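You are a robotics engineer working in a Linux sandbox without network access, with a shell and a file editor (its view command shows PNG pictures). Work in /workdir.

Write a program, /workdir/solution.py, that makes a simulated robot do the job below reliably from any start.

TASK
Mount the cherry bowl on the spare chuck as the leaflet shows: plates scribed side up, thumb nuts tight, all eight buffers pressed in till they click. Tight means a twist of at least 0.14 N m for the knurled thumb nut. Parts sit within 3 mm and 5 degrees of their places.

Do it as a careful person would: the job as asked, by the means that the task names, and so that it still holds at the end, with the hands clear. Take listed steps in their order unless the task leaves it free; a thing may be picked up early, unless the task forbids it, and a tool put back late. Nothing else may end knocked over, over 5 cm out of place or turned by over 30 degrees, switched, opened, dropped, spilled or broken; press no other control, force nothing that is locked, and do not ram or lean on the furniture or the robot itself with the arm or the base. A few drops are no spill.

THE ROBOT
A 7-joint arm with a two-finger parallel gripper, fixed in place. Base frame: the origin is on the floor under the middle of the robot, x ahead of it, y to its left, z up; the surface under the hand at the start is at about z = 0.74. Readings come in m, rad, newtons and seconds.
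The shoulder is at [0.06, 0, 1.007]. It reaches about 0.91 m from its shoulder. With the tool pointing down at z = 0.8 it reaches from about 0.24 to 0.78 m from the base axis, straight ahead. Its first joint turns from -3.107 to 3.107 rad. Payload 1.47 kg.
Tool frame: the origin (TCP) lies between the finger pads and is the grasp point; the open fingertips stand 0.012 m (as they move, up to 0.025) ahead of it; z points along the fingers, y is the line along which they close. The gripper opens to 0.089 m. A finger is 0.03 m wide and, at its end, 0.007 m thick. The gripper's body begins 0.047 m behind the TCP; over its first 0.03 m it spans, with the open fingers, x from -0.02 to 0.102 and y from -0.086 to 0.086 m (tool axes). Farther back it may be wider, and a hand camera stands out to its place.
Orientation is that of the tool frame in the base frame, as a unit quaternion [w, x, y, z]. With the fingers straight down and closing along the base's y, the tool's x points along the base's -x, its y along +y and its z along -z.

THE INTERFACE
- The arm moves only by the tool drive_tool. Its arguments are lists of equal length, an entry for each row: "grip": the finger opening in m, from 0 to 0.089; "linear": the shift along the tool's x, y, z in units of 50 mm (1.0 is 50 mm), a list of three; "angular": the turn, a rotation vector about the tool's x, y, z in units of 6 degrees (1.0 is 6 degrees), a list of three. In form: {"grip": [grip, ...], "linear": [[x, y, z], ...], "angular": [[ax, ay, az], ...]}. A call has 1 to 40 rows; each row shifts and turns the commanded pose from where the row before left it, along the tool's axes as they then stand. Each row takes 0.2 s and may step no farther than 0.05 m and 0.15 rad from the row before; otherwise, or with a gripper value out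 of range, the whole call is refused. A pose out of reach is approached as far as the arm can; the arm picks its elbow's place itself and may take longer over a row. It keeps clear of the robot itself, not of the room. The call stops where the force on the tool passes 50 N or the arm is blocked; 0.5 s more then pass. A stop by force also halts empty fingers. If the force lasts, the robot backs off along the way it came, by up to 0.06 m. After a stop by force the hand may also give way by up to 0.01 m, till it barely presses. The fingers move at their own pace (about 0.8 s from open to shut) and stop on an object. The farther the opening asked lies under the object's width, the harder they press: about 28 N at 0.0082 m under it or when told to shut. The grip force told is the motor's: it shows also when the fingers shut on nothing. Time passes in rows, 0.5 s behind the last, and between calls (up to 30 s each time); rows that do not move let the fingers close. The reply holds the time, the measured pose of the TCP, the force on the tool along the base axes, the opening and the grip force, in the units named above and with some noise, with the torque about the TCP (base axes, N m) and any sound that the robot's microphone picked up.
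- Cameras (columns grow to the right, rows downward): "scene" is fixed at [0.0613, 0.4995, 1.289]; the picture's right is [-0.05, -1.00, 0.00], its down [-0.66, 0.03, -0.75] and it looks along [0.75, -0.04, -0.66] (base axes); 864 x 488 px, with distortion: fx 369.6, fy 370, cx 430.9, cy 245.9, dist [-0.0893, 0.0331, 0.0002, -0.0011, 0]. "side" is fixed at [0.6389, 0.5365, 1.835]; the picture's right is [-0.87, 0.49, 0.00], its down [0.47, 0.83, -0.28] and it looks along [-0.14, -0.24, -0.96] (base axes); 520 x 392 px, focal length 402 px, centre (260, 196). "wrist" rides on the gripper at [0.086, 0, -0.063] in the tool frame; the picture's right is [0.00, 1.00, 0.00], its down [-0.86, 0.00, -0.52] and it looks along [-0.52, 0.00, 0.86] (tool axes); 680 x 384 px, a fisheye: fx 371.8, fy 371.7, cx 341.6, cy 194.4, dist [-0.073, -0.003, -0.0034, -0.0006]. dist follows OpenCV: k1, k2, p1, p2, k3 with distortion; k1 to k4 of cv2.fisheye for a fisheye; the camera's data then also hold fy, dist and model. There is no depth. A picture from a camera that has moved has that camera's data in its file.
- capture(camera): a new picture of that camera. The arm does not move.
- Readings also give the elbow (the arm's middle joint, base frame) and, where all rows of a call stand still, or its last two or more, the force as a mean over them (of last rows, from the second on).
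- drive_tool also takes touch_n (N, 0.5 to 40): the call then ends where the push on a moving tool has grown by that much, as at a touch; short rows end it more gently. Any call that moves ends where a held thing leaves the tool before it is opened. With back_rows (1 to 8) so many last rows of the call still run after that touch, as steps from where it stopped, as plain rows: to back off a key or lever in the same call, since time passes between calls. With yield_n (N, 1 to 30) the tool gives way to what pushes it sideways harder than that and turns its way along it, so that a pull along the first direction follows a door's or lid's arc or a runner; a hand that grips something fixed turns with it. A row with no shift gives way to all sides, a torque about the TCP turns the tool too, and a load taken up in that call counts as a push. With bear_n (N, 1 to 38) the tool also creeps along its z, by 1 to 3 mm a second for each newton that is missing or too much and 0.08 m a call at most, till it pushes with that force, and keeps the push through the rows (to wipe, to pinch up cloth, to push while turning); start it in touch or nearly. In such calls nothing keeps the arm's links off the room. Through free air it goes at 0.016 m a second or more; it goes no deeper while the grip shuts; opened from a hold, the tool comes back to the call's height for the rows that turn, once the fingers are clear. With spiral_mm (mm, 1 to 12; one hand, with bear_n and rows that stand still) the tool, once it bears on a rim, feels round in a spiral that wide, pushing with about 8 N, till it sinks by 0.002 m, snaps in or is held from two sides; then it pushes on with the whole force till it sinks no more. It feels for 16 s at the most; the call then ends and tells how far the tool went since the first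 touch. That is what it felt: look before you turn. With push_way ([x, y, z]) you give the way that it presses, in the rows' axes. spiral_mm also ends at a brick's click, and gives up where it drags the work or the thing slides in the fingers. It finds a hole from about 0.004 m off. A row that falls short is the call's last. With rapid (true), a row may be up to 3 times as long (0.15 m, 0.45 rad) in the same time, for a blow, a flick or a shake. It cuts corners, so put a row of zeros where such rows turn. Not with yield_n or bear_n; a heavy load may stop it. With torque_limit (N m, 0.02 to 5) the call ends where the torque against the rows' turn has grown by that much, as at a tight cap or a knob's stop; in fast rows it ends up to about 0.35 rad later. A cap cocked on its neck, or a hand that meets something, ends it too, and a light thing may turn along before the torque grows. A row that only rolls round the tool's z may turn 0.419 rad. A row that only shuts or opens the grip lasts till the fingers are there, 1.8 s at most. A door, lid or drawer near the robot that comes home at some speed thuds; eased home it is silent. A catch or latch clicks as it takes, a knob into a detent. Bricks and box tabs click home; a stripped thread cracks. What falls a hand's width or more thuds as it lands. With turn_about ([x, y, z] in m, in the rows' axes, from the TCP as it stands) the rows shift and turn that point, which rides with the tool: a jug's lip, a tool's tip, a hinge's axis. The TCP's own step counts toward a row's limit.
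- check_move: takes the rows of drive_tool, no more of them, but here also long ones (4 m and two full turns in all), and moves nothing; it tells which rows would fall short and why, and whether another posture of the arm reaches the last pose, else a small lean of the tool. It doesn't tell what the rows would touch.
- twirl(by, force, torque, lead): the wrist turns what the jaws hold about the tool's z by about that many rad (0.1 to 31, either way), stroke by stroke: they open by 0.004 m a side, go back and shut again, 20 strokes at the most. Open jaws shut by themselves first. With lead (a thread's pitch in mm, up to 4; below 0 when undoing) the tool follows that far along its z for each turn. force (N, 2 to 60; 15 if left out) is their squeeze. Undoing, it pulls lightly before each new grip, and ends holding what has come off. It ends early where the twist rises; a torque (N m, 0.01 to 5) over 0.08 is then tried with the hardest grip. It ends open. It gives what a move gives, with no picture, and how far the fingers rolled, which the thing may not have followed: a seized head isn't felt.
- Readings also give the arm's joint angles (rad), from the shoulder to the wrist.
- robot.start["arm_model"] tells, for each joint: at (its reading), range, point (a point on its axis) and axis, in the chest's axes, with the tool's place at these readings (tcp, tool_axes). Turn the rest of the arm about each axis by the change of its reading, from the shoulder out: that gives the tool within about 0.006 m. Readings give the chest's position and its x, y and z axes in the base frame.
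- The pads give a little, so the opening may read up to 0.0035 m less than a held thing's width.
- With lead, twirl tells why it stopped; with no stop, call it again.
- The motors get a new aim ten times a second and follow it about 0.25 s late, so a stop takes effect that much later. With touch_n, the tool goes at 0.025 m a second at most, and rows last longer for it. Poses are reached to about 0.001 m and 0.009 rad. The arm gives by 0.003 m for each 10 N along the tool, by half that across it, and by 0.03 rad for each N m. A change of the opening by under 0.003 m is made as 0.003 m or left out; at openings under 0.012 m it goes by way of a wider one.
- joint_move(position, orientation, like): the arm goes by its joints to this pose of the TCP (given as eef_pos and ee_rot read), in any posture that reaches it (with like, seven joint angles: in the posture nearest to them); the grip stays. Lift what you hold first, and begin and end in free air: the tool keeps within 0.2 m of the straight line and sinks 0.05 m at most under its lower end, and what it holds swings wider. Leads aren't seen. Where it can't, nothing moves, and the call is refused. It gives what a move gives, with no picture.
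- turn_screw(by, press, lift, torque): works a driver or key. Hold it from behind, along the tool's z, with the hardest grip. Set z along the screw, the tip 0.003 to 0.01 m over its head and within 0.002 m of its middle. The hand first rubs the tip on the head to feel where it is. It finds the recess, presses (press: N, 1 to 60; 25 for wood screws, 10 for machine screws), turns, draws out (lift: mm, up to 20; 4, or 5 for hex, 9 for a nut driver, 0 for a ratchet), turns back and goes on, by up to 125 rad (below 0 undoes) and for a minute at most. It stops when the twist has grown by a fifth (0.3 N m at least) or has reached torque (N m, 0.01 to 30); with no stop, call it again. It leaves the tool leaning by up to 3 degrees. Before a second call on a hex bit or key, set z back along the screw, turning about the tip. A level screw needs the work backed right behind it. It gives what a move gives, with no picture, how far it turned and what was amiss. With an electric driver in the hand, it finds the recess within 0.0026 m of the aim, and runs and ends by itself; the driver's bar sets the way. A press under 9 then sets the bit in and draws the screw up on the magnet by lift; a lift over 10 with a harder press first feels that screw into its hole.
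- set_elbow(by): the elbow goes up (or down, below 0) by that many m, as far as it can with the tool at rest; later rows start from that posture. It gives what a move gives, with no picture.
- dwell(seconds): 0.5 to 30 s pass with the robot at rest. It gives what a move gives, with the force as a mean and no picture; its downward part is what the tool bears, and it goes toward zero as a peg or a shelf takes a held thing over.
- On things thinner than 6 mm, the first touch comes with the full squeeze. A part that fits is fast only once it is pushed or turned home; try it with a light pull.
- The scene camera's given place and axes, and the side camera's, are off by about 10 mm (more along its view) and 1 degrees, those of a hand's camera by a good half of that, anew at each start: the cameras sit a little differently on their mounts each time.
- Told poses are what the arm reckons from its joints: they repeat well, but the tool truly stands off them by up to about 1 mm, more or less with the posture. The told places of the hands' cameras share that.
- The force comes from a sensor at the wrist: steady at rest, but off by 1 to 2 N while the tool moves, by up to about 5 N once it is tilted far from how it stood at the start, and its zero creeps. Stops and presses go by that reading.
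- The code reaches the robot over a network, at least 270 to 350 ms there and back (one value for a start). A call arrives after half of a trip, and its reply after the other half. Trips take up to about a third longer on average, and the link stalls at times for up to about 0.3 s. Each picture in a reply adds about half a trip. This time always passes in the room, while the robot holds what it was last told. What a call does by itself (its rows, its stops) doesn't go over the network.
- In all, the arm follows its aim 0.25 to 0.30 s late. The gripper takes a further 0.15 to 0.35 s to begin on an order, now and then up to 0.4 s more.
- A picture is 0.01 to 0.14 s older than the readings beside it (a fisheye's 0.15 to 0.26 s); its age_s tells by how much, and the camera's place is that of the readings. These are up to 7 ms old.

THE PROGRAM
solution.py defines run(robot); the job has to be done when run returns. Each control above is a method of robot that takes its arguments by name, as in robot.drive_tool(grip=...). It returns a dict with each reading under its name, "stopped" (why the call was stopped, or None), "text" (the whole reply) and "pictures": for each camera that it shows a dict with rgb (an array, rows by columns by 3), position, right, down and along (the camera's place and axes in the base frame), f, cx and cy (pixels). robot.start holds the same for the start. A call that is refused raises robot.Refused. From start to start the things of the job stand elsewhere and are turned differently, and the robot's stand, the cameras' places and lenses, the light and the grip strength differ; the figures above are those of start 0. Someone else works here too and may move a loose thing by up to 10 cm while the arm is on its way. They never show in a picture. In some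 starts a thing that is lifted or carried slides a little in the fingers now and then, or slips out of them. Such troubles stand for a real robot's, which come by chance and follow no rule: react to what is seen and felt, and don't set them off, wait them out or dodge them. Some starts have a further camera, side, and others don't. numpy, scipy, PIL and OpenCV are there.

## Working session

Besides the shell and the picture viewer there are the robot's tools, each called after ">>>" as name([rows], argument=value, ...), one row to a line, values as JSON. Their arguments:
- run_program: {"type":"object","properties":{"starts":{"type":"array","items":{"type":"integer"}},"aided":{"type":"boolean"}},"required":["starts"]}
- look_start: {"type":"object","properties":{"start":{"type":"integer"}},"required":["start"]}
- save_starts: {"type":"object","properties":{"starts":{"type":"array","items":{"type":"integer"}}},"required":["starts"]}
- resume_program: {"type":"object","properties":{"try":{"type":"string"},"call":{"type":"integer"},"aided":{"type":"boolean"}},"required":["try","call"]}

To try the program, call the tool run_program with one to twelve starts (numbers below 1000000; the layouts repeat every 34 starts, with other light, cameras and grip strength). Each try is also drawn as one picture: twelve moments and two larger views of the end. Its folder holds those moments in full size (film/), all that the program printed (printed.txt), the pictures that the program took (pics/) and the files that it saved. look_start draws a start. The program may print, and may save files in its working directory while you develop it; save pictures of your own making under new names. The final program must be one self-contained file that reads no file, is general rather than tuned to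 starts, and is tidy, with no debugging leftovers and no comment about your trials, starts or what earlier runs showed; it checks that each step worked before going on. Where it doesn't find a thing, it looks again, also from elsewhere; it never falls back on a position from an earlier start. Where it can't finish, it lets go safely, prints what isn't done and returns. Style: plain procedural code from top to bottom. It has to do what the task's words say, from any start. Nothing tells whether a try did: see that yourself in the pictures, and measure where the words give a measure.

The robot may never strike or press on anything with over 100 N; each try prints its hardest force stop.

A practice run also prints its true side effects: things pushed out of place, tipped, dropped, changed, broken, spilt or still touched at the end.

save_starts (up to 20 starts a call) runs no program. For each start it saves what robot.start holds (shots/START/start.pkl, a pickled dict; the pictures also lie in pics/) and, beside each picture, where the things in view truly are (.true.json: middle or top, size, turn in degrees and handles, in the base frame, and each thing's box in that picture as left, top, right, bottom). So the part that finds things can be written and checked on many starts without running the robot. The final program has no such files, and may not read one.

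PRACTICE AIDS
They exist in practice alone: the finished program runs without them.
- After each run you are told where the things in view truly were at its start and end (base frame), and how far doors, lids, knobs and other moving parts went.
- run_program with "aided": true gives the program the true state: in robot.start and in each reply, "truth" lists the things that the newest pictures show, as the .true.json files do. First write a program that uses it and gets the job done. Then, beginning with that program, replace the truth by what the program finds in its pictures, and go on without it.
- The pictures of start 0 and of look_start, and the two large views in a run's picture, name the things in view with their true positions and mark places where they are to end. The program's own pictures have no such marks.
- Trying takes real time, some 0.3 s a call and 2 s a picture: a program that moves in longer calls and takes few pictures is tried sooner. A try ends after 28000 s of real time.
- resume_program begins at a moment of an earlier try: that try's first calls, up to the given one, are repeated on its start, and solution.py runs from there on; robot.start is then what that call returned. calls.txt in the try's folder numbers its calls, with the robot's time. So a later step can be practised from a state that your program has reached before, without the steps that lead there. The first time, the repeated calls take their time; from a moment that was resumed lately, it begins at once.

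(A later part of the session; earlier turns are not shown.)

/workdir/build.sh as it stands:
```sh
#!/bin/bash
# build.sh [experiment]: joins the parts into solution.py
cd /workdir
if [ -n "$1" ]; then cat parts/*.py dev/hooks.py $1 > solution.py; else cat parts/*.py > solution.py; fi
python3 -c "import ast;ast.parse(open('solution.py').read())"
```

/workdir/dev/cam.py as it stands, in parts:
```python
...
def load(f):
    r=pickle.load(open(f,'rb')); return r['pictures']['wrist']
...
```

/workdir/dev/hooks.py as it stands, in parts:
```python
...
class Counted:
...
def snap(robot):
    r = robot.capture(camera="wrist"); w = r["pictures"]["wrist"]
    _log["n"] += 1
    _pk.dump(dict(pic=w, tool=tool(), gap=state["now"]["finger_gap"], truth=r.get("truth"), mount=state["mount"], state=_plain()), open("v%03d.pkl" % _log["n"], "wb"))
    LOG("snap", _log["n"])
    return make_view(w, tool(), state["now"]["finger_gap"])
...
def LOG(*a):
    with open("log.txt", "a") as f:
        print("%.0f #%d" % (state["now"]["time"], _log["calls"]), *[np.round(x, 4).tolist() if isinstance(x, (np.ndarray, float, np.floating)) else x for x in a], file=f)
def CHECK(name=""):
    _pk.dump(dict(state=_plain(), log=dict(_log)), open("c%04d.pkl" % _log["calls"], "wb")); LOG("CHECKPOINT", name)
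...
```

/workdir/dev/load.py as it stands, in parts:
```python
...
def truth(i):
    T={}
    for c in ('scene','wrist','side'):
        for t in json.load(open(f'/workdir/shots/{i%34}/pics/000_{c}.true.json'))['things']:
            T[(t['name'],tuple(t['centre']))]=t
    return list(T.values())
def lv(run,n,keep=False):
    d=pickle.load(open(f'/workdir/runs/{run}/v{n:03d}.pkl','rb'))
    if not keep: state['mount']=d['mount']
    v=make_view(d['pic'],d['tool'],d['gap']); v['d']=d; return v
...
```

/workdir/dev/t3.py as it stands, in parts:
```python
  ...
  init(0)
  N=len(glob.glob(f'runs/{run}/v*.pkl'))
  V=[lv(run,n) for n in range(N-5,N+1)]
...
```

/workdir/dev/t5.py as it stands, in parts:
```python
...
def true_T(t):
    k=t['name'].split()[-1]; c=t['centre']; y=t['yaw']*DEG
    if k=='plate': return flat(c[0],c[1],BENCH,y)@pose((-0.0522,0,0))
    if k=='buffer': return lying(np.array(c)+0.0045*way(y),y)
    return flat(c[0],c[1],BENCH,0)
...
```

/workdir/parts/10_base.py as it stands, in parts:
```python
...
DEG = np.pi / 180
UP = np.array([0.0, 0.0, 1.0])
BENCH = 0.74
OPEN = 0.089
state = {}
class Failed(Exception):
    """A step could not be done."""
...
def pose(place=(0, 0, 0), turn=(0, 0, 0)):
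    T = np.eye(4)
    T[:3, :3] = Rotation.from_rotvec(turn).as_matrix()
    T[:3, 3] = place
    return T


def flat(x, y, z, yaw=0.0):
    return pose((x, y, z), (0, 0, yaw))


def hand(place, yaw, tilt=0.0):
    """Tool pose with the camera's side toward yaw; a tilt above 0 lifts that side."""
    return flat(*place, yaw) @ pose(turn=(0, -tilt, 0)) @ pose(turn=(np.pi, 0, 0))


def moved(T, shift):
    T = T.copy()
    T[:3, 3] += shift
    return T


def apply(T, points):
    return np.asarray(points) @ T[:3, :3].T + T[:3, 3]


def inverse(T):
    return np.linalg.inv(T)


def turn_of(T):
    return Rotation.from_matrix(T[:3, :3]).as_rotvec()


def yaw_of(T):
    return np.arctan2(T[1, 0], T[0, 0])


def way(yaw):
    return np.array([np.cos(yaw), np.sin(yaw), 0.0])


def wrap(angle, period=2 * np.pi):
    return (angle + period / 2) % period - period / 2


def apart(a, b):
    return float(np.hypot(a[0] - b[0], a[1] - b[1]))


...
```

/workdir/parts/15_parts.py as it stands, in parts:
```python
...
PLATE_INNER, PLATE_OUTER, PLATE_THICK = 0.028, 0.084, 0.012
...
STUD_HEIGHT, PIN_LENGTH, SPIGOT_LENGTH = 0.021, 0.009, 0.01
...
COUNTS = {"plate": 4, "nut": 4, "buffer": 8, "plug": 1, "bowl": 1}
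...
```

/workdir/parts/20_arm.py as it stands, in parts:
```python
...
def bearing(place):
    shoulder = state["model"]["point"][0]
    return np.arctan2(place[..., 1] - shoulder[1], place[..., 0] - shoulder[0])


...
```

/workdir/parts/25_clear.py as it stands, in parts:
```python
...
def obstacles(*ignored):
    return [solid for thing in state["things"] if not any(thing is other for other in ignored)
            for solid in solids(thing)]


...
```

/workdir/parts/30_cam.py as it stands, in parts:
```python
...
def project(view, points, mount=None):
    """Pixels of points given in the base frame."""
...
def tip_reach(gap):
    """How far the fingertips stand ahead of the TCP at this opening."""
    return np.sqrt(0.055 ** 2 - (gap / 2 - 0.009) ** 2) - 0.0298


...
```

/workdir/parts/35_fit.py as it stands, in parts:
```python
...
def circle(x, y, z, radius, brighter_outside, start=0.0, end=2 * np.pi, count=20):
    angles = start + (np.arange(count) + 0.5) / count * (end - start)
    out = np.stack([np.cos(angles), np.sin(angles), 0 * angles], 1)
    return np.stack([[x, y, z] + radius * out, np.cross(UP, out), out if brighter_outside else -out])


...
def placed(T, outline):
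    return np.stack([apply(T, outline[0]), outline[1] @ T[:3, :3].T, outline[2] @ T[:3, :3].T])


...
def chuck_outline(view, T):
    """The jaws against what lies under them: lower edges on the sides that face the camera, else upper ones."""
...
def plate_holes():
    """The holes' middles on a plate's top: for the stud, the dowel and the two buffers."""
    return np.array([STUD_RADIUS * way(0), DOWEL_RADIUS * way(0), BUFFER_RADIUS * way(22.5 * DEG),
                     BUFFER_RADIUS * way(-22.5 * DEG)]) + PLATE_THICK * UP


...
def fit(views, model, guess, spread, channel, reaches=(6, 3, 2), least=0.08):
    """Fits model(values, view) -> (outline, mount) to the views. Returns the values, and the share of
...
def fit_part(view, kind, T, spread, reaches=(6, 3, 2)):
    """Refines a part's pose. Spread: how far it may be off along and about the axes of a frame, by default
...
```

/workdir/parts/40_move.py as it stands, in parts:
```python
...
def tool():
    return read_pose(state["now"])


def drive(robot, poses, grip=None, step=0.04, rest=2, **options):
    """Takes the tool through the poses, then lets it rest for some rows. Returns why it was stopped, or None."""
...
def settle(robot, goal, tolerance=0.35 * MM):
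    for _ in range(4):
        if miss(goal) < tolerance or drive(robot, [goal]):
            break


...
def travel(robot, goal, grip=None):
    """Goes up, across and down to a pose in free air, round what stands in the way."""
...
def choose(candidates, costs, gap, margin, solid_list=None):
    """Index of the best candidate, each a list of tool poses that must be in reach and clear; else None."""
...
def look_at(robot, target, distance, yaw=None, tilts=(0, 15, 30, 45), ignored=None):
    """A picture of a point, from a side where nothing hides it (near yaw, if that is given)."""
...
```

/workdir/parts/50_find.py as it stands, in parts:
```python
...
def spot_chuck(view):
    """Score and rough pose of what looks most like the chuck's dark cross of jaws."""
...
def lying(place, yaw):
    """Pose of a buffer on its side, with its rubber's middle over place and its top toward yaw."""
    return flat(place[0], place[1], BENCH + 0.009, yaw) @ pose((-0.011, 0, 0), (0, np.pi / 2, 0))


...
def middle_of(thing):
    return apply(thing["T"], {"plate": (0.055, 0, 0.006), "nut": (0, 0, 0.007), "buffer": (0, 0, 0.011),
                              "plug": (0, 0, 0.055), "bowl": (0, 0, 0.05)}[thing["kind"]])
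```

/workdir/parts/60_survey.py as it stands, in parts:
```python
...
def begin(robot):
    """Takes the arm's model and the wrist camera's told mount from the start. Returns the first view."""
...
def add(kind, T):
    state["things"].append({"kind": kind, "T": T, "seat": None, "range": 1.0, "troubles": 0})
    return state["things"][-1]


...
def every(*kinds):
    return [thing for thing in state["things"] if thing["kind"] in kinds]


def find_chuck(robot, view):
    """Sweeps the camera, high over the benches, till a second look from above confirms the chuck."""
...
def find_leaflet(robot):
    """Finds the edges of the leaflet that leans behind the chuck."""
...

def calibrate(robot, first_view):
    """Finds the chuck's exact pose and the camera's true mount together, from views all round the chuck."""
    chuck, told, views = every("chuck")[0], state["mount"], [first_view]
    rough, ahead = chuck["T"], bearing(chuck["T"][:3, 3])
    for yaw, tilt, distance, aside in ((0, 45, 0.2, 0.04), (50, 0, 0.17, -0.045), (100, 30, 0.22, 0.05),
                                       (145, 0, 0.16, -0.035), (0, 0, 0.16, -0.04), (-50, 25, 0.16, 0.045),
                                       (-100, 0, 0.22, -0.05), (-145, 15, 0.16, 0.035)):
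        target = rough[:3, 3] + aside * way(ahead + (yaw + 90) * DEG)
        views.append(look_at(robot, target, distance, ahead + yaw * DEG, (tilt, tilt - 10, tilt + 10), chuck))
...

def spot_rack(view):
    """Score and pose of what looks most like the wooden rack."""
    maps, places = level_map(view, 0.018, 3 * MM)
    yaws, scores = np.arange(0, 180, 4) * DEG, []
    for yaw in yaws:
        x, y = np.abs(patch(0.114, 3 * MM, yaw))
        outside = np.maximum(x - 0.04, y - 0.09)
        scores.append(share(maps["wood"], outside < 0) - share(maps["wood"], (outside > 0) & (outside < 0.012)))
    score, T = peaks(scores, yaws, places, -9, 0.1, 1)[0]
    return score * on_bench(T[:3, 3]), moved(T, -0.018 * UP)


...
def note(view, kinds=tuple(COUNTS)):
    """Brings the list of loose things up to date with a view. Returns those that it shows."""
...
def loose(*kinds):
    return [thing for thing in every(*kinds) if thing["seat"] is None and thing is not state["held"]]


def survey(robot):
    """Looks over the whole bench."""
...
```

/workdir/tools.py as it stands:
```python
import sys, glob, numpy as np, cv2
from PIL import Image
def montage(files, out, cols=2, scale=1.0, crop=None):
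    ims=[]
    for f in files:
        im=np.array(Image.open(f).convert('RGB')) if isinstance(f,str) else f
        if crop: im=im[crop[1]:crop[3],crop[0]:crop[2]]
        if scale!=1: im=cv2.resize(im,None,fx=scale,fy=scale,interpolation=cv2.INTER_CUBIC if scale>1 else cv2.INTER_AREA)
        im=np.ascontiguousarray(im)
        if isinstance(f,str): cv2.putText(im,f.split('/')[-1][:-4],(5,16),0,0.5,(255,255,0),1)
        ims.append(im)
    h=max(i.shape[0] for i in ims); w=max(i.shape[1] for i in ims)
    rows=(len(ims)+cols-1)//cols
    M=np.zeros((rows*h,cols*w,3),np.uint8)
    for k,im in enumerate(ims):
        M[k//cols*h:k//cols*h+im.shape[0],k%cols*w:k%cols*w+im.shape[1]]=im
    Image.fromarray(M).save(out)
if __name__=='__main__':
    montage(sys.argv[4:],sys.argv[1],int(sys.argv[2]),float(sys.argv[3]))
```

>>> run_program(starts=[0,8,19,27])

```text
start 0: the program ran to its end; ended at 131 s after 35 calls; force stops 0; side effects: none; picture: runs/007_start0/film.png
truly, at the start (base frame, m): quarter plate middle [0.447, 0.365, 0.746], turned -171.0 degrees; quarter plate middle [0.621, 0.415, 0.746], turned 91.0 degrees; quarter plate middle [0.382, 0.524, 0.746], turned 170.0 degrees; quarter plate middle [0.616, 0.629, 0.746], turned -44.0 degrees; padded support plug middle [0.429, 0.058, 0.775], turned 59.0 degrees; upturned cherry bowl middle [0.442, -0.078, 0.769], turned -168.0 degrees; knurled thumb nut middle [0.493, 0.477, 0.747], turned 128.0 degrees; knurled thumb nut middle [0.725, 0.403, 0.747], turned 126.0 degrees; knurled thumb nut middle [0.498, 0.523, 0.747], turned 138.0 degrees; knurled thumb nut middle [0.522, 0.593, 0.747], turned -39.0 degrees; rubber buffer middle [0.494, 0.096, 0.749], turned -119.0 degrees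; rubber buffer middle [0.642, 0.176, 0.749], turned -118.0 degrees; rubber buffer middle [0.626, 0.124, 0.749], turned -9.0 degrees; rubber buffer middle [0.662, 0.026, 0.749], turned -27.0 degrees; rubber buffer middle [0.428, 0.13, 0.749], turned -111.0 degrees; rubber buffer middle [0.586, -0.204, 0.749], turned -140.0 degrees
truly, at the end (base frame, m): quarter plate middle [0.447, 0.365, 0.746], turned -171.0 degrees; quarter plate middle [0.621, 0.415, 0.746], turned 91.0 degrees; quarter plate middle [0.382, 0.524, 0.746], turned 170.0 degrees; quarter plate middle [0.616, 0.629, 0.746], turned -44.0 degrees; padded support plug middle [0.429, 0.058, 0.775], turned 59.0 degrees; upturned cherry bowl middle [0.442, -0.078, 0.769], turned -168.0 degrees; knurled thumb nut middle [0.493, 0.477, 0.747], turned 128.0 degrees; knurled thumb nut middle [0.725, 0.403, 0.747], turned 126.0 degrees; knurled thumb nut middle [0.498, 0.523, 0.747], turned 138.0 degrees; knurled thumb nut middle [0.522, 0.593, 0.747], turned -39.0 degrees; rubber buffer middle [0.494, 0.096, 0.749], turned -119.0 degrees; rubber buffer middle [0.642, 0.176, 0.749], turned -118.0 degrees; rubber buffer middle [0.626, 0.124, 0.749], turned -9.0 degrees; rubber buffer middle [0.662, 0.026, 0.749], turned -27.0 degrees; rubber buffer middle [0.428, 0.13, 0.749], turned -111.0 degrees; rubber buffer middle [0.586, -0.204, 0.749], turned -140.0 degrees
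{'plate': 4, 'nut': 4, 'buffer': 8, 'plug': 1, 'bowl': 1}

start 8: the program ran to its end; ended at 130 s after 35 calls; force stops 0; side effects: none; picture: runs/007_start8/film.png
truly, at the start (base frame, m): quarter plate middle [0.418, 0.582, 0.746], turned -129.0 degrees; quarter plate middle [0.306, 0.525, 0.746], turned -31.0 degrees; quarter plate middle [0.126, 0.525, 0.746], turned 56.0 degrees; quarter plate middle [0.258, 0.754, 0.746], turned 115.0 degrees; padded support plug middle [0.65, 0.131, 0.775], turned -138.0 degrees; upturned cherry bowl middle [0.35, 0.296, 0.769], turned -138.0 degrees; knurled thumb nut middle [0.173, 0.656, 0.747], turned 39.0 degrees; knurled thumb nut middle [0.072, 0.7, 0.747], turned -86.0 degrees; knurled thumb nut middle [0.23, 0.392, 0.747], turned -162.0 degrees; knurled thumb nut middle [0.138, 0.694, 0.747], turned -132.0 degrees; rubber buffer middle [0.757, 0.399, 0.749], turned 61.0 degrees; rubber buffer middle [0.509, 0.453, 0.749], turned 12.0 degrees; rubber buffer middle [0.439, 0.21, 0.749], turned -70.0 degrees; rubber buffer middle [0.462, 0.323, 0.749], turned 108.0 degrees; rubber buffer middle [0.533, 0.459, 0.749], turned -60.0 degrees; rubber buffer middle [0.594, 0.173, 0.749], turned -24.0 degrees
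truly, at the end (base frame, m): quarter plate middle [0.418, 0.582, 0.746], turned -129.0 degrees; quarter plate middle [0.306, 0.525, 0.746], turned -31.0 degrees; quarter plate middle [0.126, 0.525, 0.746], turned 56.0 degrees; quarter plate middle [0.258, 0.754, 0.746], turned 115.0 degrees; padded support plug middle [0.65, 0.131, 0.775], turned -138.0 degrees; upturned cherry bowl middle [0.35, 0.296, 0.769], turned -138.0 degrees; knurled thumb nut middle [0.173, 0.656, 0.747], turned 39.0 degrees; knurled thumb nut middle [0.072, 0.7, 0.747], turned -86.0 degrees; knurled thumb nut middle [0.23, 0.392, 0.747], turned -162.0 degrees; knurled thumb nut middle [0.138, 0.694, 0.747], turned -132.0 degrees; rubber buffer middle [0.757, 0.399, 0.749], turned 61.0 degrees; rubber buffer middle [0.509, 0.453, 0.749], turned 12.0 degrees; rubber buffer middle [0.439, 0.21, 0.749], turned -70.0 degrees; rubber buffer middle [0.462, 0.323, 0.749], turned 108.0 degrees; rubber buffer middle [0.533, 0.459, 0.749], turned -60.0 degrees; rubber buffer middle [0.594, 0.173, 0.749], turned -24.0 degrees
{'plate': 4, 'nut': 4, 'buffer': 8, 'plug': 1, 'bowl': 1}

start 19: the program ran to its end; ended at 131 s after 36 calls; force stops 0; side effects: none; picture: runs/007_start19/film.png
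truly, at the start (base frame, m): quarter plate middle [0.59, 0.499, 0.746], turned -84.0 degrees; quarter plate middle [0.55, 0.278, 0.746], turned -108.0 degrees; quarter plate middle [0.35, 0.447, 0.746], turned 78.0 degrees; quarter plate middle [0.514, 0.379, 0.746], turned 90.0 degrees; padded support plug middle [0.324, 0.086, 0.775], turned -162.0 degrees; upturned cherry bowl middle [0.409, -0.198, 0.769], turned 113.0 degrees; knurled thumb nut middle [0.478, 0.457, 0.747], turned 98.0 degrees; knurled thumb nut middle [0.457, 0.518, 0.747], turned 137.0 degrees; knurled thumb nut middle [0.31, 0.239, 0.747], turned -144.0 degrees; knurled thumb nut middle [0.638, 0.373, 0.747], turned -65.0 degrees; rubber buffer middle [0.359, -0.044, 0.749], turned -51.0 degrees; rubber buffer middle [0.647, -0.189, 0.749], turned 142.0 degrees; rubber buffer middle [0.494, -0.019, 0.749], turned 123.0 degrees; rubber buffer middle [0.615, 0.05, 0.749], turned 118.0 degrees; rubber buffer middle [0.437, 0.212, 0.749], turned -107.0 degrees; rubber buffer middle [0.751, -0.069, 0.749], turned -81.0 degrees
truly, at the end (base frame, m): quarter plate middle [0.59, 0.499, 0.746], turned -84.0 degrees; quarter plate middle [0.55, 0.278, 0.746], turned -108.0 degrees; quarter plate middle [0.35, 0.447, 0.746], turned 78.0 degrees; quarter plate middle [0.514, 0.379, 0.746], turned 90.0 degrees; padded support plug middle [0.324, 0.086, 0.775], turned -162.0 degrees; upturned cherry bowl middle [0.409, -0.198, 0.769], turned 113.0 degrees; knurled thumb nut middle [0.478, 0.457, 0.747], turned 98.0 degrees; knurled thumb nut middle [0.457, 0.518, 0.747], turned 137.0 degrees; knurled thumb nut middle [0.31, 0.239, 0.747], turned -144.0 degrees; knurled thumb nut middle [0.638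, 0.373, 0.747], turned -65.0 degrees; rubber buffer middle [0.359, -0.044, 0.749], turned -51.0 degrees; rubber buffer middle [0.647, -0.189, 0.749], turned 142.0 degrees; rubber buffer middle [0.494, -0.019, 0.749], turned 123.0 degrees; rubber buffer middle [0.615, 0.05, 0.749], turned 118.0 degrees; rubber buffer middle [0.437, 0.212, 0.749], turned -107.0 degrees; rubber buffer middle [0.751, -0.069, 0.749], turned -81.0 degrees
{'plate': 4, 'nut': 4, 'buffer': 8, 'plug': 1, 'bowl': 1}

start 27: the program ran to its end; ended at 138 s after 36 calls; force stops 0; side effects: none; picture: runs/007_start27/film.png
truly, at the start (base frame, m): quarter plate middle [0.448, 0.129, 0.746], turned 0.0 degrees; quarter plate middle [0.421, 0.434, 0.746], turned 135.0 degrees; quarter plate middle [0.522, 0.269, 0.746], turned 16.0 degrees; quarter plate middle [0.685, 0.374, 0.746], turned 102.0 degrees; padded support plug middle [0.429, -0.148, 0.775], turned -6.0 degrees; upturned cherry bowl middle [0.437, -0.345, 0.769], turned -40.0 degrees; knurled thumb nut middle [0.494, 0.033, 0.747], turned 50.0 degrees; knurled thumb nut middle [0.639, 0.448, 0.747], turned 17.0 degrees; knurled thumb nut middle [0.617, 0.179, 0.747], turned 56.0 degrees; knurled thumb nut middle [0.759, 0.214, 0.747], turned 90.0 degrees; rubber buffer middle [0.426, -0.086, 0.749], turned 64.0 degrees; rubber buffer middle [0.534, -0.147, 0.749], turned -128.0 degrees; rubber buffer middle [0.356, -0.146, 0.749], turned -85.0 degrees; rubber buffer middle [0.493, -0.199, 0.749], turned 71.0 degrees; rubber buffer middle [0.633, 0.07, 0.749], turned 58.0 degrees; rubber buffer middle [0.611, -0.389, 0.749], turned 41.0 degrees
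truly, at the end (base frame, m): quarter plate middle [0.448, 0.129, 0.746], turned 0.0 degrees; quarter plate middle [0.421, 0.434, 0.746], turned 135.0 degrees; quarter plate middle [0.522, 0.269, 0.746], turned 16.0 degrees; quarter plate middle [0.685, 0.374, 0.746], turned 102.0 degrees; padded support plug middle [0.429, -0.148, 0.775], turned -6.0 degrees; upturned cherry bowl middle [0.437, -0.345, 0.769], turned -40.0 degrees; knurled thumb nut middle [0.494, 0.033, 0.747], turned 50.0 degrees; knurled thumb nut middle [0.639, 0.448, 0.747], turned 17.0 degrees; knurled thumb nut middle [0.617, 0.179, 0.747], turned 56.0 degrees; knurled thumb nut middle [0.759, 0.214, 0.747], turned 90.0 degrees; rubber buffer middle [0.426, -0.086, 0.749], turned 64.0 degrees; rubber buffer middle [0.534, -0.147, 0.749], turned -128.0 degrees; rubber buffer middle [0.356, -0.146, 0.749], turned -85.0 degrees; rubber buffer middle [0.493, -0.199, 0.749], turned 71.0 degrees; rubber buffer middle [0.633, 0.07, 0.749], turned 58.0 degrees; rubber buffer middle [0.611, -0.389, 0.749], turned 41.0 degrees
{'plate': 4, 'nut': 4, 'buffer': 8, 'plug': 1, 'bowl': 1}
```

```bash
cd /workdir && grep -h -E "leaflet|mount|rack" runs/007_start*/log.txt; grep -v snap runs/007_start0/log.txt | cut -c1-220 | tail -18; cat > dev/t6.py <<'E'
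exec(open('/workdir/dev/t5.py').read().split("if __name__")[0])
def ck(run,n=-1):
    d=pickle.load(open(sorted(glob.glob(f'/workdir/runs/{run}/c*.pkl'))[n],'rb')); state.clear(); state.update(d['state'])
if __name__=='__main__':
  for run in sys.argv[1:]:
    i=int(run.split('start')[1]); ck(run); out=[]
    for t in truth(i):
        k=t['name'].split()[-1]; tt=dict(kind=k,T=true_T(t))
        th=min(every(k),key=lambda a:apart(middle_of(a),middle_of(tt)))
        e=(middle_of(th)-middle_of(tt))[:2]*1000
        out.append('%s %.1f,%.1f'%(k[:3],*e)+(' %.0f°'%(np.linalg.norm(turn_of(inverse(th['T'])@tt['T']))/DEG) if k in('plate','buffer') else ''))
    print(run,[len(every(k)) for k in COUNTS],' | '.join(out))
E
python3 dev/t6.py 007_start{0,8,19,27}
```

```text
14 #4 leaflet [0.1983, -0.0834, 0.0] -0.4511
64 #20 mount [5.3088, 2.1414, -12.1297] [0.7192, -0.1548, -0.8882] chuck [0.505, 0.2124, 0.8063] 0.2082
127 #34 rack 0.6043000221252441 [0.0845, -0.2399, 0.0] 0.0
19 #6 leaflet [0.1967, 0.0699, 0.0] 2.152
67 #22 mount [-2.6546, -3.8138, 1.4027] [0.1217, -0.2043, -0.0574] chuck [0.5042, 0.1124, 0.805] -0.1367
126 #35 rack 0.685699999332428 [0.0798, -0.2326, 0.0] -0.0
22 #6 leaflet [0.1717, -0.0336, 0.0] 5.8321
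74 #22 mount [0.829, 0.9806, 6.5133] [-0.2621, 0.451, 0.2501] chuck [0.5544, -0.0382, 0.8016] -0.5834
134 #35 rack 0.6607999801635742 [0.0812, -0.2378, 0.0] 0.0
15 #4 leaflet [0.1734, 0.0086, 0.0] 2.003
67 #20 mount [-1.9276, 3.0668, 6.803] [-0.2623, 0.2388, 0.99] chuck [0.4193, 0.436, 0.8057] 45.0092
126 #34 rack 0.6069999933242798 [0.0764, -0.2276, 0.0] -1.0
29 #9    drive 14  [0.4721, 0.1685, 0.9326] F [0.0, 0.1, 0.3] M [-0.03, -0.01, 0.02] gap 0.0888 0.1 q [0.1, 0.1, 0.2, 2.1, 0.3, 1.2, -2.1] 
34 #11    drive 21  [0.5235, 0.245, 0.8767] F [0.0, 0.3, 0.1] M [-0.04, 0.0, 0.01] gap 0.0888 0.0 q [0.3, 0.4, 0.2, 1.8, 0.0, 1.1, -2.5] 
39 #13    drive 26  [0.5039, 0.1678, 0.8772] F [0.2, 0.0, 0.1] M [0.0, 0.02, 0.01] gap 0.0888 0.0 q [0.4, 0.0, -0.0, 2.3, 0.0, 0.6, -0.1] 
46 #15    drive 20  [0.4876, 0.268, 0.8707] F [0.0, -0.2, 0.2] M [0.03, 0.01, 0.01] gap 0.0888 0.1 q [0.7, 0.1, 0.0, 2.2, -0.7, 0.7, 1.6] 
52 #17    drive 13  [0.4535, 0.1938, 0.9329] F [0.0, -0.1, 0.3] M [0.03, 0.0, 0.01] gap 0.0888 0.1 q [0.6, -0.0, -0.1, 2.2, -0.2, 1.0, 1.9] 
56 #19    drive 33  [0.5492, 0.2255, 0.8708] F [-0.3, 0.2, 0.2] M [-0.02, -0.04, 0.02] gap 0.0888 0.0 q [0.7, 0.6, -0.2, 1.4, -0.1, 1.5, 2.6] 
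64 #20 mount [5.3088, 2.1414, -12.1297] [0.7192, -0.1548, -0.8882] chuck [0.505, 0.2124, 0.8063] 0.2082
64 #21    drive 34  [0.4193, -0.0606, 0.9574] F [-0.2, 0.0, 0.1] M [0.0, -0.02, 0.01] gap 0.0888 0.1 q [0.5, -0.0, -0.4, 2.1, -0.4, 1.5, 2.5] 
76 #23    drive 40  [0.6514, -0.0531, 0.9588] F [-0.2, -0.2, 0.1] M [0.03, -0.02, 0.0] gap 0.0888 0.1 q [0.3, 0.7, -0.3, 1.1, -0.2, 1.6, 2.1] 
87 #25    drive 19  [0.6225, 0.2504, 0.9589] F [0.0, -0.2, 0.2] M [0.05, 0.0, 0.0] gap 0.0888 0.2 q [0.7, 0.7, -0.2, 1.2, -0.4, 1.5, 2.0] 
94 #27    drive 23  [0.4863, 0.2666, 0.981] F [-0.3, -0.4, 0.4] M [0.08, -0.03, 0.03] gap 0.0888 0.0 q [0.8, 0.2, -0.1, 1.8, -0.5, 1.3, 2.0] 
102 #28    drive 22  [0.3635, 0.2406, 0.9578] F [0.0, -0.2, 0.5] M [0.06, 0.03, 0.01] gap 0.0888 0.1 q [0.9, -0.2, 0.0, 2.4, -0.6, 1.2, 2.0] 
107 #30    drive 23  [0.3922, 0.423, 0.9842] F [0.0, -0.4, 0.1] M [0.06, 0.01, 0.02] gap 0.0888 0.0 q [1.0, 0.3, 0.1, 1.7, -0.6, 1.3, 2.0] 
115 #31    drive 23  [0.3593, 0.5626, 0.9586] F [0.0, -0.3, 0.0] M [0.05, 0.01, 0.02] gap 0.0888 0.0 q [1.2, 0.7, 0.2, 1.1, -0.6, 1.5, 1.9] 
120 #33    drive 18  [0.5918, 0.5331, 0.9583] F [0.0, -0.3, 0.0] M [0.05, 0.01, 0.03] gap 0.0888 0.1 q [0.7, 0.7, 0.3, 1.2, -0.6, 0.9, 0.9] 
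127 #34 rack 0.6043000221252441 [0.0845, -0.2399, 0.0] 0.0
127 #35    dwell 0 {'seconds': 0.5} [0.5918, 0.5332, 0.9583] F [-0.2, -0.3, -0.1] M [0.05, -0.01, 0.04] gap 0.0888 0.1 q [0.7, 0.7, 0.3, 1.2, -0.6, 0.9, 0.9] 
131 #35 CHECKPOINT surveyed
007_start0 [4, 4, 8, 1, 1] pla 0.1,-0.6 0° | pla 0.5,-0.3 1° | pla 0.4,-0.3 0° | pla -0.5,-0.5 0° | plu 0.7,1.0 | bow 0.7,-0.8 | nut 0.6,0.8 | nut 0.8,-0.3 | nut -0.3,-0.3 | nut -0.3,-0.3 | buf -0.2,-1.0 1° | buf 0.3,-0.2 0° | buf 0.7,-0.4 0° | buf 0.2,0.2 1° | buf 1.4,0.4 0° | buf -0.2,-0.3 1°
007_start8 [4, 4, 8, 1, 1] pla 1.0,-0.3 0° | pla 0.4,-1.7 0° | pla 0.9,-0.6 0° | pla 0.9,-0.2 0° | plu -1.7,-0.5 | bow -0.9,-2.0 | nut 0.4,-0.5 | nut 0.6,-1.2 | nut 0.1,-1.4 | nut -0.2,-0.4 | buf -0.4,-0.5 0° | buf -2.7,-6.1 91° | buf -0.0,-0.8 1° | buf 0.5,0.0 0° | buf 2.4,5.8 89° | buf 0.9,-1.4 0°
007_start19 [4, 4, 8, 1, 1] pla -0.5,-0.5 0° | pla -0.6,-0.3 0° | pla 0.1,-0.6 0° | pla -0.7,-0.4 0° | plu 0.4,-0.3 | bow -1.2,0.1 | nut -1.0,-1.0 | nut -0.1,-1.7 | nut -0.0,-0.7 | nut -1.0,-0.1 | buf -0.9,0.5 0° | buf -1.0,0.1 0° | buf -2.5,1.1 0° | buf -1.2,0.4 0° | buf -1.0,-1.7 1° | buf -0.3,-1.1 0°
007_start27 [4, 4, 8, 1, 1] pla -1.8,0.6 1° | pla 1.7,-3.3 1° | pla -1.2,-2.3 1° | pla 1.1,-2.1 0° | plu -0.4,3.3 | bow -1.4,-0.1 | nut -1.5,-2.6 | nut 2.8,-3.4 | nut -4.6,-0.7 | nut -2.3,-0.8 | buf -0.4,0.8 1° | buf -3.8,-1.0 3° | buf 1.5,-1.1 2° | buf -2.0,2.2 2° | buf 1.4,-2.4 2° | buf -0.4,0.1 0°
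```

```bash
cd /workdir && python3 - <<'E'
p='parts/60_survey.py'; s=open(p).read()
a=s.index("def calibrate"); b=s.index("def spot_rack")
s=s[:a]+'''def look_round_chuck(robot):
    """Views of the chuck from all sides, near and far, upright and tilted, in the picture's middle and off it."""
    chuck, views = every("chuck")[0], []
    ahead = bearing(chuck["T"][:3, 3])
    for yaw, tilt, distance, aside in ((0, 45, 0.2, 0.04), (50, 0, 0.17, -0.045), (100, 30, 0.22, 0.05),
                                       (145, 0, 0.16, -0.035), (0, 0, 0.16, -0.04), (-50, 25, 0.16, 0.045),
                                       (-100, 0, 0.22, -0.05), (-145, 15, 0.16, 0.035)):
        target = chuck["T"][:3, 3] + aside * way(ahead + (yaw + 90) * DEG)
        views.append(look_at(robot, target, distance, ahead + yaw * DEG, (tilt, tilt - 10, tilt + 10), chuck))
    return [view for view in views if view]


def calibrate(views):
    """Finds the chuck's exact pose and the camera's true mount together."""
    chuck, told = every("chuck")[0], state["mount"]
    rough = chuck["T"]
    spots = [(view, *spot_chuck(view)) for view in views]
    spots = [(view, T) for view, score, T in spots if score > 1.7 and apart(T[:3, 3], rough[:3, 3]) < 0.04]
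    if len(spots) < 5:
        raise Failed("the chuck was not seen well enough")
    spread = np.array([0.01, 0.01, 0.05, 0.006, 0.006, 0.006, 0.012, 0.012, 0.012])

    def poses(x):
        return rough @ flat(x[0], x[1], 0, x[2]), told @ pose(x[3:6], x[6:])

    def errors(x):
        T, mount = poses(x)
        return np.concatenate([(project(view, T[:3, 3], mount) - project(view, spot[:3, 3])) / 3 for view, spot in spots]
                              + [[wrap(yaw_of(spot) - yaw_of(T), np.pi / 2) / 0.04 for _, spot in spots], x / spread])

    def model(x, view):
        T, mount = poses(x)
        return placed(T, chuck_outline(view, rough)), mount

    near = least_squares(errors, np.zeros(9), x_scale=spread, loss="soft_l1").x
    x, score = fit([view for view, _ in spots], model, near, spread, "g", (10, 8, 5, 3, 2, 2))
    if score < 0.45:
        raise Failed("the camera could not be calibrated on the chuck")
    chuck["T"], state["mount"] = poses(x)
    return score


'''+s[b:]
open(p,'w').write(s)
E
cat > dev/t7.py <<'E'
exec(open('/workdir/dev/t6.py').read().split("if __name__")[0])
def prep(run):
    N=len(glob.glob(f'runs/{run}/v*.pkl'))
    d=pickle.load(open(f'runs/{run}/v{N-6:03d}.pkl','rb')); state.clear(); state.update(d['state'])
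    V=[lv(run,n) for n in [N-15]+list(range(N-13,N-5))]
    return N,V
def report(run,N):
    i=int(run.split('start')[1])
    for n in range(N-5,N+1): note(lv(run,n,True))
    E=[]
    for t in truth(i):
        k=t['name'].split()[-1]; tt=dict(kind=k,T=true_T(t))
        th=min(every(k),key=lambda a:apart(middle_of(a),middle_of(tt)))
        E.append((middle_of(th)-middle_of(tt))[:2]*1000)
    E=np.array(E); print('   ',[len(every(k)) for k in COUNTS],'mean',np.median(E,0).round(2),'dev',np.median(np.abs(E-np.median(E,0)),0).round(2))
if __name__=='__main__':
  for run in sys.argv[1:]:
    N,V=prep(run); m0=state['mount']
    sc=calibrate(V); C=every('chuck')[0]['T']
    print(run,round(sc,2),(state['mount']-m0)[:3,3]*1000,turn_of(inverse(m0)@state['mount'])/DEG,C[:3,3],yaw_of(C)/DEG)
    o=[]
    for v in V:
        y,s=fit([v],lambda y,v:(placed(C@flat(*y),chuck_outline(v,C)),None),np.zeros(4),[0.003,0.003,1e-6,0.05],'g')
        o.append('%.1f,%.1f,%.1f°(%.2f)'%(y[0]*1000,y[1]*1000,y[3]/DEG,s))
    print('   ',' '.join(o))
    report(run,N)
E
python3 dev/t7.py 007_start{0,8,19,27}
```

```text
Traceback (most recent call last):
  File "/workdir/dev/t7.py", line 1, in <module>
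    exec(open('/workdir/dev/t6.py').read().split("if __name__")[0])
    ~~~~^^^^^^^^^^^^^^^^^^^^^^^^^^^^^^^^^^^^^^^^^^^^^^^^^^^^^^^^^^^
  File "<string>", line 1
    exec(open('/workdir/dev/t5.py').read().split("
                                                 ^
SyntaxError: unterminated string literal (detected at line 1)
```

```bash
cd /workdir && cat >> dev/load.py <<'E'
def true_T(t):
    k=t['name'].split()[-1]; c=t['centre']; y=t['yaw']*DEG
    if k=='plate': return flat(c[0],c[1],BENCH,y)@pose((-0.0522,0,0))
    if k=='buffer': return lying(np.array(c)+0.0045*way(y),y)
    return flat(c[0],c[1],BENCH,0)
def ck(run,n=-1):
    d=pickle.load(open(sorted(glob.glob(f'/workdir/runs/{run}/c*.pkl'))[n],'rb')); state.clear(); state.update(d['state'])
def sv(run,n):
    d=pickle.load(open(f'/workdir/runs/{run}/v{n:03d}.pkl','rb')); state.clear(); state.update(d['state']); return lv(run,n)
def draw(v,P,s=3,col=(255,0,0),im=None):
    if im is None: im=cv2.resize(v['rgb'],None,fx=s,fy=s,interpolation=cv2.INTER_CUBIC)
    for u in project(v,np.asarray(P)): cv2.circle(im,(int((u[0]+0.5)*s*4),int((u[1]+0.5)*s*4)),4,col,-1,shift=2)
    return im
def around(v,im,P,half,s=3):
    u=(project(v,np.asarray(P))+0.5)*s
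    return cv2.getRectSubPix(im,(2*half*s,2*half*s),(float(u[0]),float(u[1])))
E
sed -i '1s/.*/exec(open("\/workdir\/dev\/load.py").read())/' dev/t7.py dev/t6.py; python3 dev/t7.py 007_start{0,8,19,27}
```

```text
007_start0 0.85 [  5.0534   2.0976 -10.8191] [ 0.6677 -0.1463 -0.6585] [0.505  0.2124 0.805 ] -0.011937232377840109
    -0.1,0.1,-0.1°(0.89) 0.2,0.1,0.1°(0.92) 0.1,-0.1,0.0°(0.88) 0.2,-0.0,0.0°(0.89) -0.1,0.0,-0.0°(0.82) -0.1,-0.1,-0.1°(0.84) -0.0,0.2,-0.1°(0.83) -0.1,-0.0,-0.1°(0.95) -0.0,-0.1,0.1°(0.85)
    [4, 4, 8, 1, 1] mean [ 0.14 -0.23] dev [0.17 0.43]
007_start8 0.8 [-2.0405  2.9887  7.6249] [-0.3046  0.2619  1.0956] [0.4193 0.436  0.805 ] 44.912813606792795
    -0.1,-0.1,-0.1°(0.80) 0.1,-0.2,0.0°(0.80) -0.2,-0.1,-0.0°(0.85) -0.1,-0.0,0.0°(0.84) -0.1,0.2,0.0°(0.77) 0.0,0.0,-0.1°(0.78) 0.0,0.0,0.0°(0.86) 0.5,-0.0,0.0°(0.89) 0.0,0.1,0.0°(0.94)
    [4, 4, 8, 1, 1] mean [ 0.5  -0.85] dev [0.47 0.57]
007_start19 0.86 [-2.6561 -3.8165  1.4009] [ 0.1224 -0.2033 -0.055 ] [0.5042 0.1124 0.805 ] -0.13817176555500327
    -0.3,0.1,-0.0°(0.84) -0.1,0.2,0.1°(0.89) -0.1,-0.0,-0.0°(0.90) 0.1,0.1,-0.1°(0.93) -0.0,0.0,-0.0°(0.83) -0.1,-0.1,-0.0°(0.87) 0.1,-0.2,0.1°(0.87) -0.1,-0.3,-0.1°(0.91) 0.1,0.1,0.0°(0.91)
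    [4, 4, 8, 1, 1] mean [-0.76 -0.33] dev [0.36 0.45]
007_start27 0.75 [1.4143 0.9915 3.0845] [-0.077   0.4484 -0.4183] [ 0.5544 -0.0383  0.805 ] 0.08685110348362395
    -0.1,0.4,0.1°(0.88) -0.3,-0.4,-0.0°(0.80) -0.0,-0.1,-0.0°(0.80) -0.1,0.9,0.0°(0.84) -0.0,0.0,0.2°(0.81) 0.0,0.1,0.0°(0.88) 0.1,-0.1,-0.0°(0.80) -0.0,0.0,-0.0°(0.95) 0.2,0.0,0.0°(0.95)
    [4, 4, 8, 1, 1] mean [-0.36 -0.82] dev [0.34 0.55]
```

```bash
cd /workdir && cat > parts/70_grasp.py <<'E'


# ---------------------------------------------------------------- choosing a grasp

def seat_pose(kind, k):
    """Where the k-th part of a kind belongs."""
    chuck = every("chuck")[0]["T"]
    if kind == "plate":
        return chuck @ flat(0, 0, 0, k * np.pi / 2)
    if kind == "nut":
        return seat_pose("plate", k) @ pose(plate_holes()[0])
    if kind == "buffer":
        return seat_pose("plate", k // 2) @ pose(plate_holes()[2 + k % 2])
    return chuck @ pose((0, 0, PLATE_THICK if kind == "bowl" else -0.006 - SPIGOT_LENGTH))


def free_seats(kind):
    return [k for k in range(COUNTS[kind]) if all(thing["seat"] != k for thing in every(kind))]


def pinch(place, yaw, tilt, width):
    """Tool pose at which the fingers, shut to width, reach down to place: by the middle of their ends
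    when upright, by their lower corners when tilted."""
    T = hand((0, 0, 0), yaw, tilt)
    tip = apply(T, (-0.015 * np.clip(tilt / (30 * DEG), -1, 1), 0, tip_reach(width)))
    tip[2] = apply(T, (-0.015 * np.sign(tilt), 0, tip_reach(width)))[2]
    return moved(T, place - tip)


def grasp(T, width, cost=0.0, spare=0.014):
    return {"tool": T, "width": width, "opening": min(width + spare, OPEN), "cost": cost}


def grasps(thing, tilts):
    """Ways to take a thing from the bench with the hand tilted by these angles (degrees)."""
    kind, T = thing["kind"], thing["T"]
    found = []
    for tilt in np.array(tilts) * DEG:
        if kind == "plate":
            for off in np.array([0, -12, 12]) * DEG:
                place = apply(T, 0.0538 * way(off) + 0.0015 * UP)
                found += [grasp(pinch(place, yaw_of(T) + off + side, tilt, 0.0604), 0.0604, abs(off) + abs(tilt))
                          for side in (-np.pi / 2, np.pi / 2)]
        elif kind == "buffer":
            to_pin = np.arctan2(-T[1, 2], -T[0, 2])
            along = np.interp(tilt / DEG, (-30, 0, 30, 60), (0.008, 0.012, 0.017, 0.013))
            place = apply(T, (0, 0, along)) - 0.0075 * UP
            found += [grasp(pinch(place, to_pin + side, tilt, 0.018), 0.018, side) for side in (0, np.pi)]
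        else:
            width, low = {"nut": (0.022, 0.003), "plug": (0.028, 0.045), "bowl": (0.044, 0.0485)}[kind]
            found += [grasp(pinch(T[:3, 3] + low * UP, yaw, tilt, width), width, abs(tilt))
                      for yaw in np.arange(0, 360, 15) * DEG]
    return found
E
cat > dev/e3.py <<'E'
def run(robot):
    robot = Counted(robot)
    try:
        view = find_chuck(robot, begin(robot))
        find_leaflet(robot)
        calibrate([view] + look_round_chuck(robot))
        views = survey(robot)
        score, T = max((spot_rack(v) for v in views), key=lambda a: a[0])
        add("rack", T)
        state["now"] = robot.dwell(seconds=0.5)
        CHECK("surveyed")
        for k in range(2):
            thing = min(loose("plate"), key=lambda t: apart(middle_of(t), (0, 0)))
            note(look_at(robot, middle_of(thing), 0.2, ignored=thing))
            options = [(g, s) for g in grasps(thing, [0]) for s in free_seats("plate")]
            cands = [[g["tool"], seat_pose("plate", s) @ inverse(thing["T"]) @ g["tool"]] for g, s in options]
            best = choose(cands, [g["cost"] for g, s in options], 0.074, -0.002, obstacles(thing))
            g, s = options[best]
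            LOG("plan", s, g["cost"])
            rel = inverse(thing["T"]) @ g["tool"]
            travel(robot, moved(g["tool"], 0.035 * UP), g["opening"])
            T, sc = fit_part(snap(robot), "plate", thing["T"], (0.002, 0.002, 1e-5, 1e-4, 1e-4, 0.05))
            LOG("refit", (T - thing["T"])[:3, 3] * 1000, sc); thing["T"] = T
            G = T @ rel
            drive(robot, [moved(G, 0.012 * UP)], rest=0)
            drive(robot, [G], touch_n=4)
            drive(robot, [], grip=0, rest=1); drive(robot, [], rest=2)
            thing["in_hand"] = inverse(tool()) @ T; state["held"] = thing
            drive(robot, [moved(tool(), 0.04 * UP)])
            def measure():
                T0 = tool() @ thing["in_hand"]
                T, sc = fit_part(snap(robot), "plate", T0, (0.002, 0.002, 0.002, 0.03, 0.03, 0.05))
                LOG("in hand", (inverse(T0) @ T)[:3, 3] * 1000, turn_of(inverse(T0) @ T) / DEG, sc)
                thing["in_hand"] = inverse(tool()) @ T
            measure()
            S = seat_pose("plate", s)
            travel(robot, moved(S @ inverse(thing["in_hand"]), 0.03 * UP))
            measure()
            G = S @ inverse(thing["in_hand"])
            settle(robot, moved(G, 0.025 * UP))
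            CHECK("above")
            drive(robot, [moved(G, -0.002 * UP)], touch_n=4)
            LOG("left", (tool() - G)[:3, 3] * 1000)
            snap(robot)
            if tool()[2, 3] - G[2, 3] > 0.002:
                drive(robot, [], rest=5, bear_n=10, spiral_mm=3)
                LOG("left", (tool() - G)[:3, 3] * 1000)
            drive(robot, [], grip=g["opening"], rest=1)
            thing.update(T=S, seat=s); state["held"] = None
            drive(robot, [moved(tool(), 0.05 * UP)])
            T, sc = fit_part(snap(robot), "plate", S, (0.002, 0.002, 0.002, 0.03, 0.03, 0.05))
            LOG("seated", (inverse(S) @ T)[:3, 3] * 1000, turn_of(inverse(S) @ T) / DEG, sc)
            CHECK("plate")
    except Exception:
        print(_tb.format_exc()[-600:])
E
./build.sh dev/e3.py
```

```text
(no output)
```

>>> run_program(starts=[0])

```text
start 0: the program ran to its end; ended at 256 s after 81 calls; force stops 0; side effects: none; picture: runs/008_start0/film.png
truly, at the start (base frame, m): quarter plate middle [0.447, 0.365, 0.746], turned -171.0 degrees; quarter plate middle [0.621, 0.415, 0.746], turned 91.0 degrees; quarter plate middle [0.382, 0.524, 0.746], turned 170.0 degrees; quarter plate middle [0.616, 0.629, 0.746], turned -44.0 degrees; padded support plug middle [0.429, 0.058, 0.775], turned 59.0 degrees; upturned cherry bowl middle [0.442, -0.078, 0.769], turned -168.0 degrees; knurled thumb nut middle [0.493, 0.477, 0.747], turned 128.0 degrees; knurled thumb nut middle [0.725, 0.403, 0.747], turned 126.0 degrees; knurled thumb nut middle [0.498, 0.523, 0.747], turned 138.0 degrees; knurled thumb nut middle [0.522, 0.593, 0.747], turned -39.0 degrees; rubber buffer middle [0.494, 0.096, 0.749], turned -119.0 degrees; rubber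 buffer middle [0.642, 0.176, 0.749], turned -118.0 degrees; rubber buffer middle [0.626, 0.124, 0.749], turned -9.0 degrees; rubber buffer middle [0.662, 0.026, 0.749], turned -27.0 degrees; rubber buffer middle [0.428, 0.13, 0.749], turned -111.0 degrees; rubber buffer middle [0.586, -0.204, 0.749], turned -140.0 degrees
truly, at the end (base frame, m): quarter plate middle [0.452, 0.213, 0.812], turned 179.0 degrees; quarter plate middle [0.621, 0.415, 0.746], turned 91.0 degrees; quarter plate middle [0.505, 0.265, 0.812], turned 91.0 degrees; quarter plate middle [0.616, 0.629, 0.746], turned -44.0 degrees; padded support plug middle [0.429, 0.058, 0.775], turned 59.0 degrees; upturned cherry bowl middle [0.442, -0.078, 0.769], turned -168.0 degrees; knurled thumb nut middle [0.493, 0.477, 0.747], turned 128.0 degrees; knurled thumb nut middle [0.725, 0.403, 0.747], turned 126.0 degrees; knurled thumb nut middle [0.498, 0.523, 0.747], turned 138.0 degrees; knurled thumb nut middle [0.522, 0.593, 0.747], turned -39.0 degrees; rubber buffer middle [0.494, 0.096, 0.749], turned -119.0 degrees; rubber buffer middle [0.642, 0.176, 0.749], turned -118.0 degrees; rubber buffer middle [0.626, 0.124, 0.749], turned -9.0 degrees; rubber buffer middle [0.662, 0.026, 0.749], turned -27.0 degrees; rubber buffer middle [0.428, 0.13, 0.749], turned -111.0 degrees; rubber buffer middle [0.586, -0.204, 0.749], turned -140.0 degrees
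```

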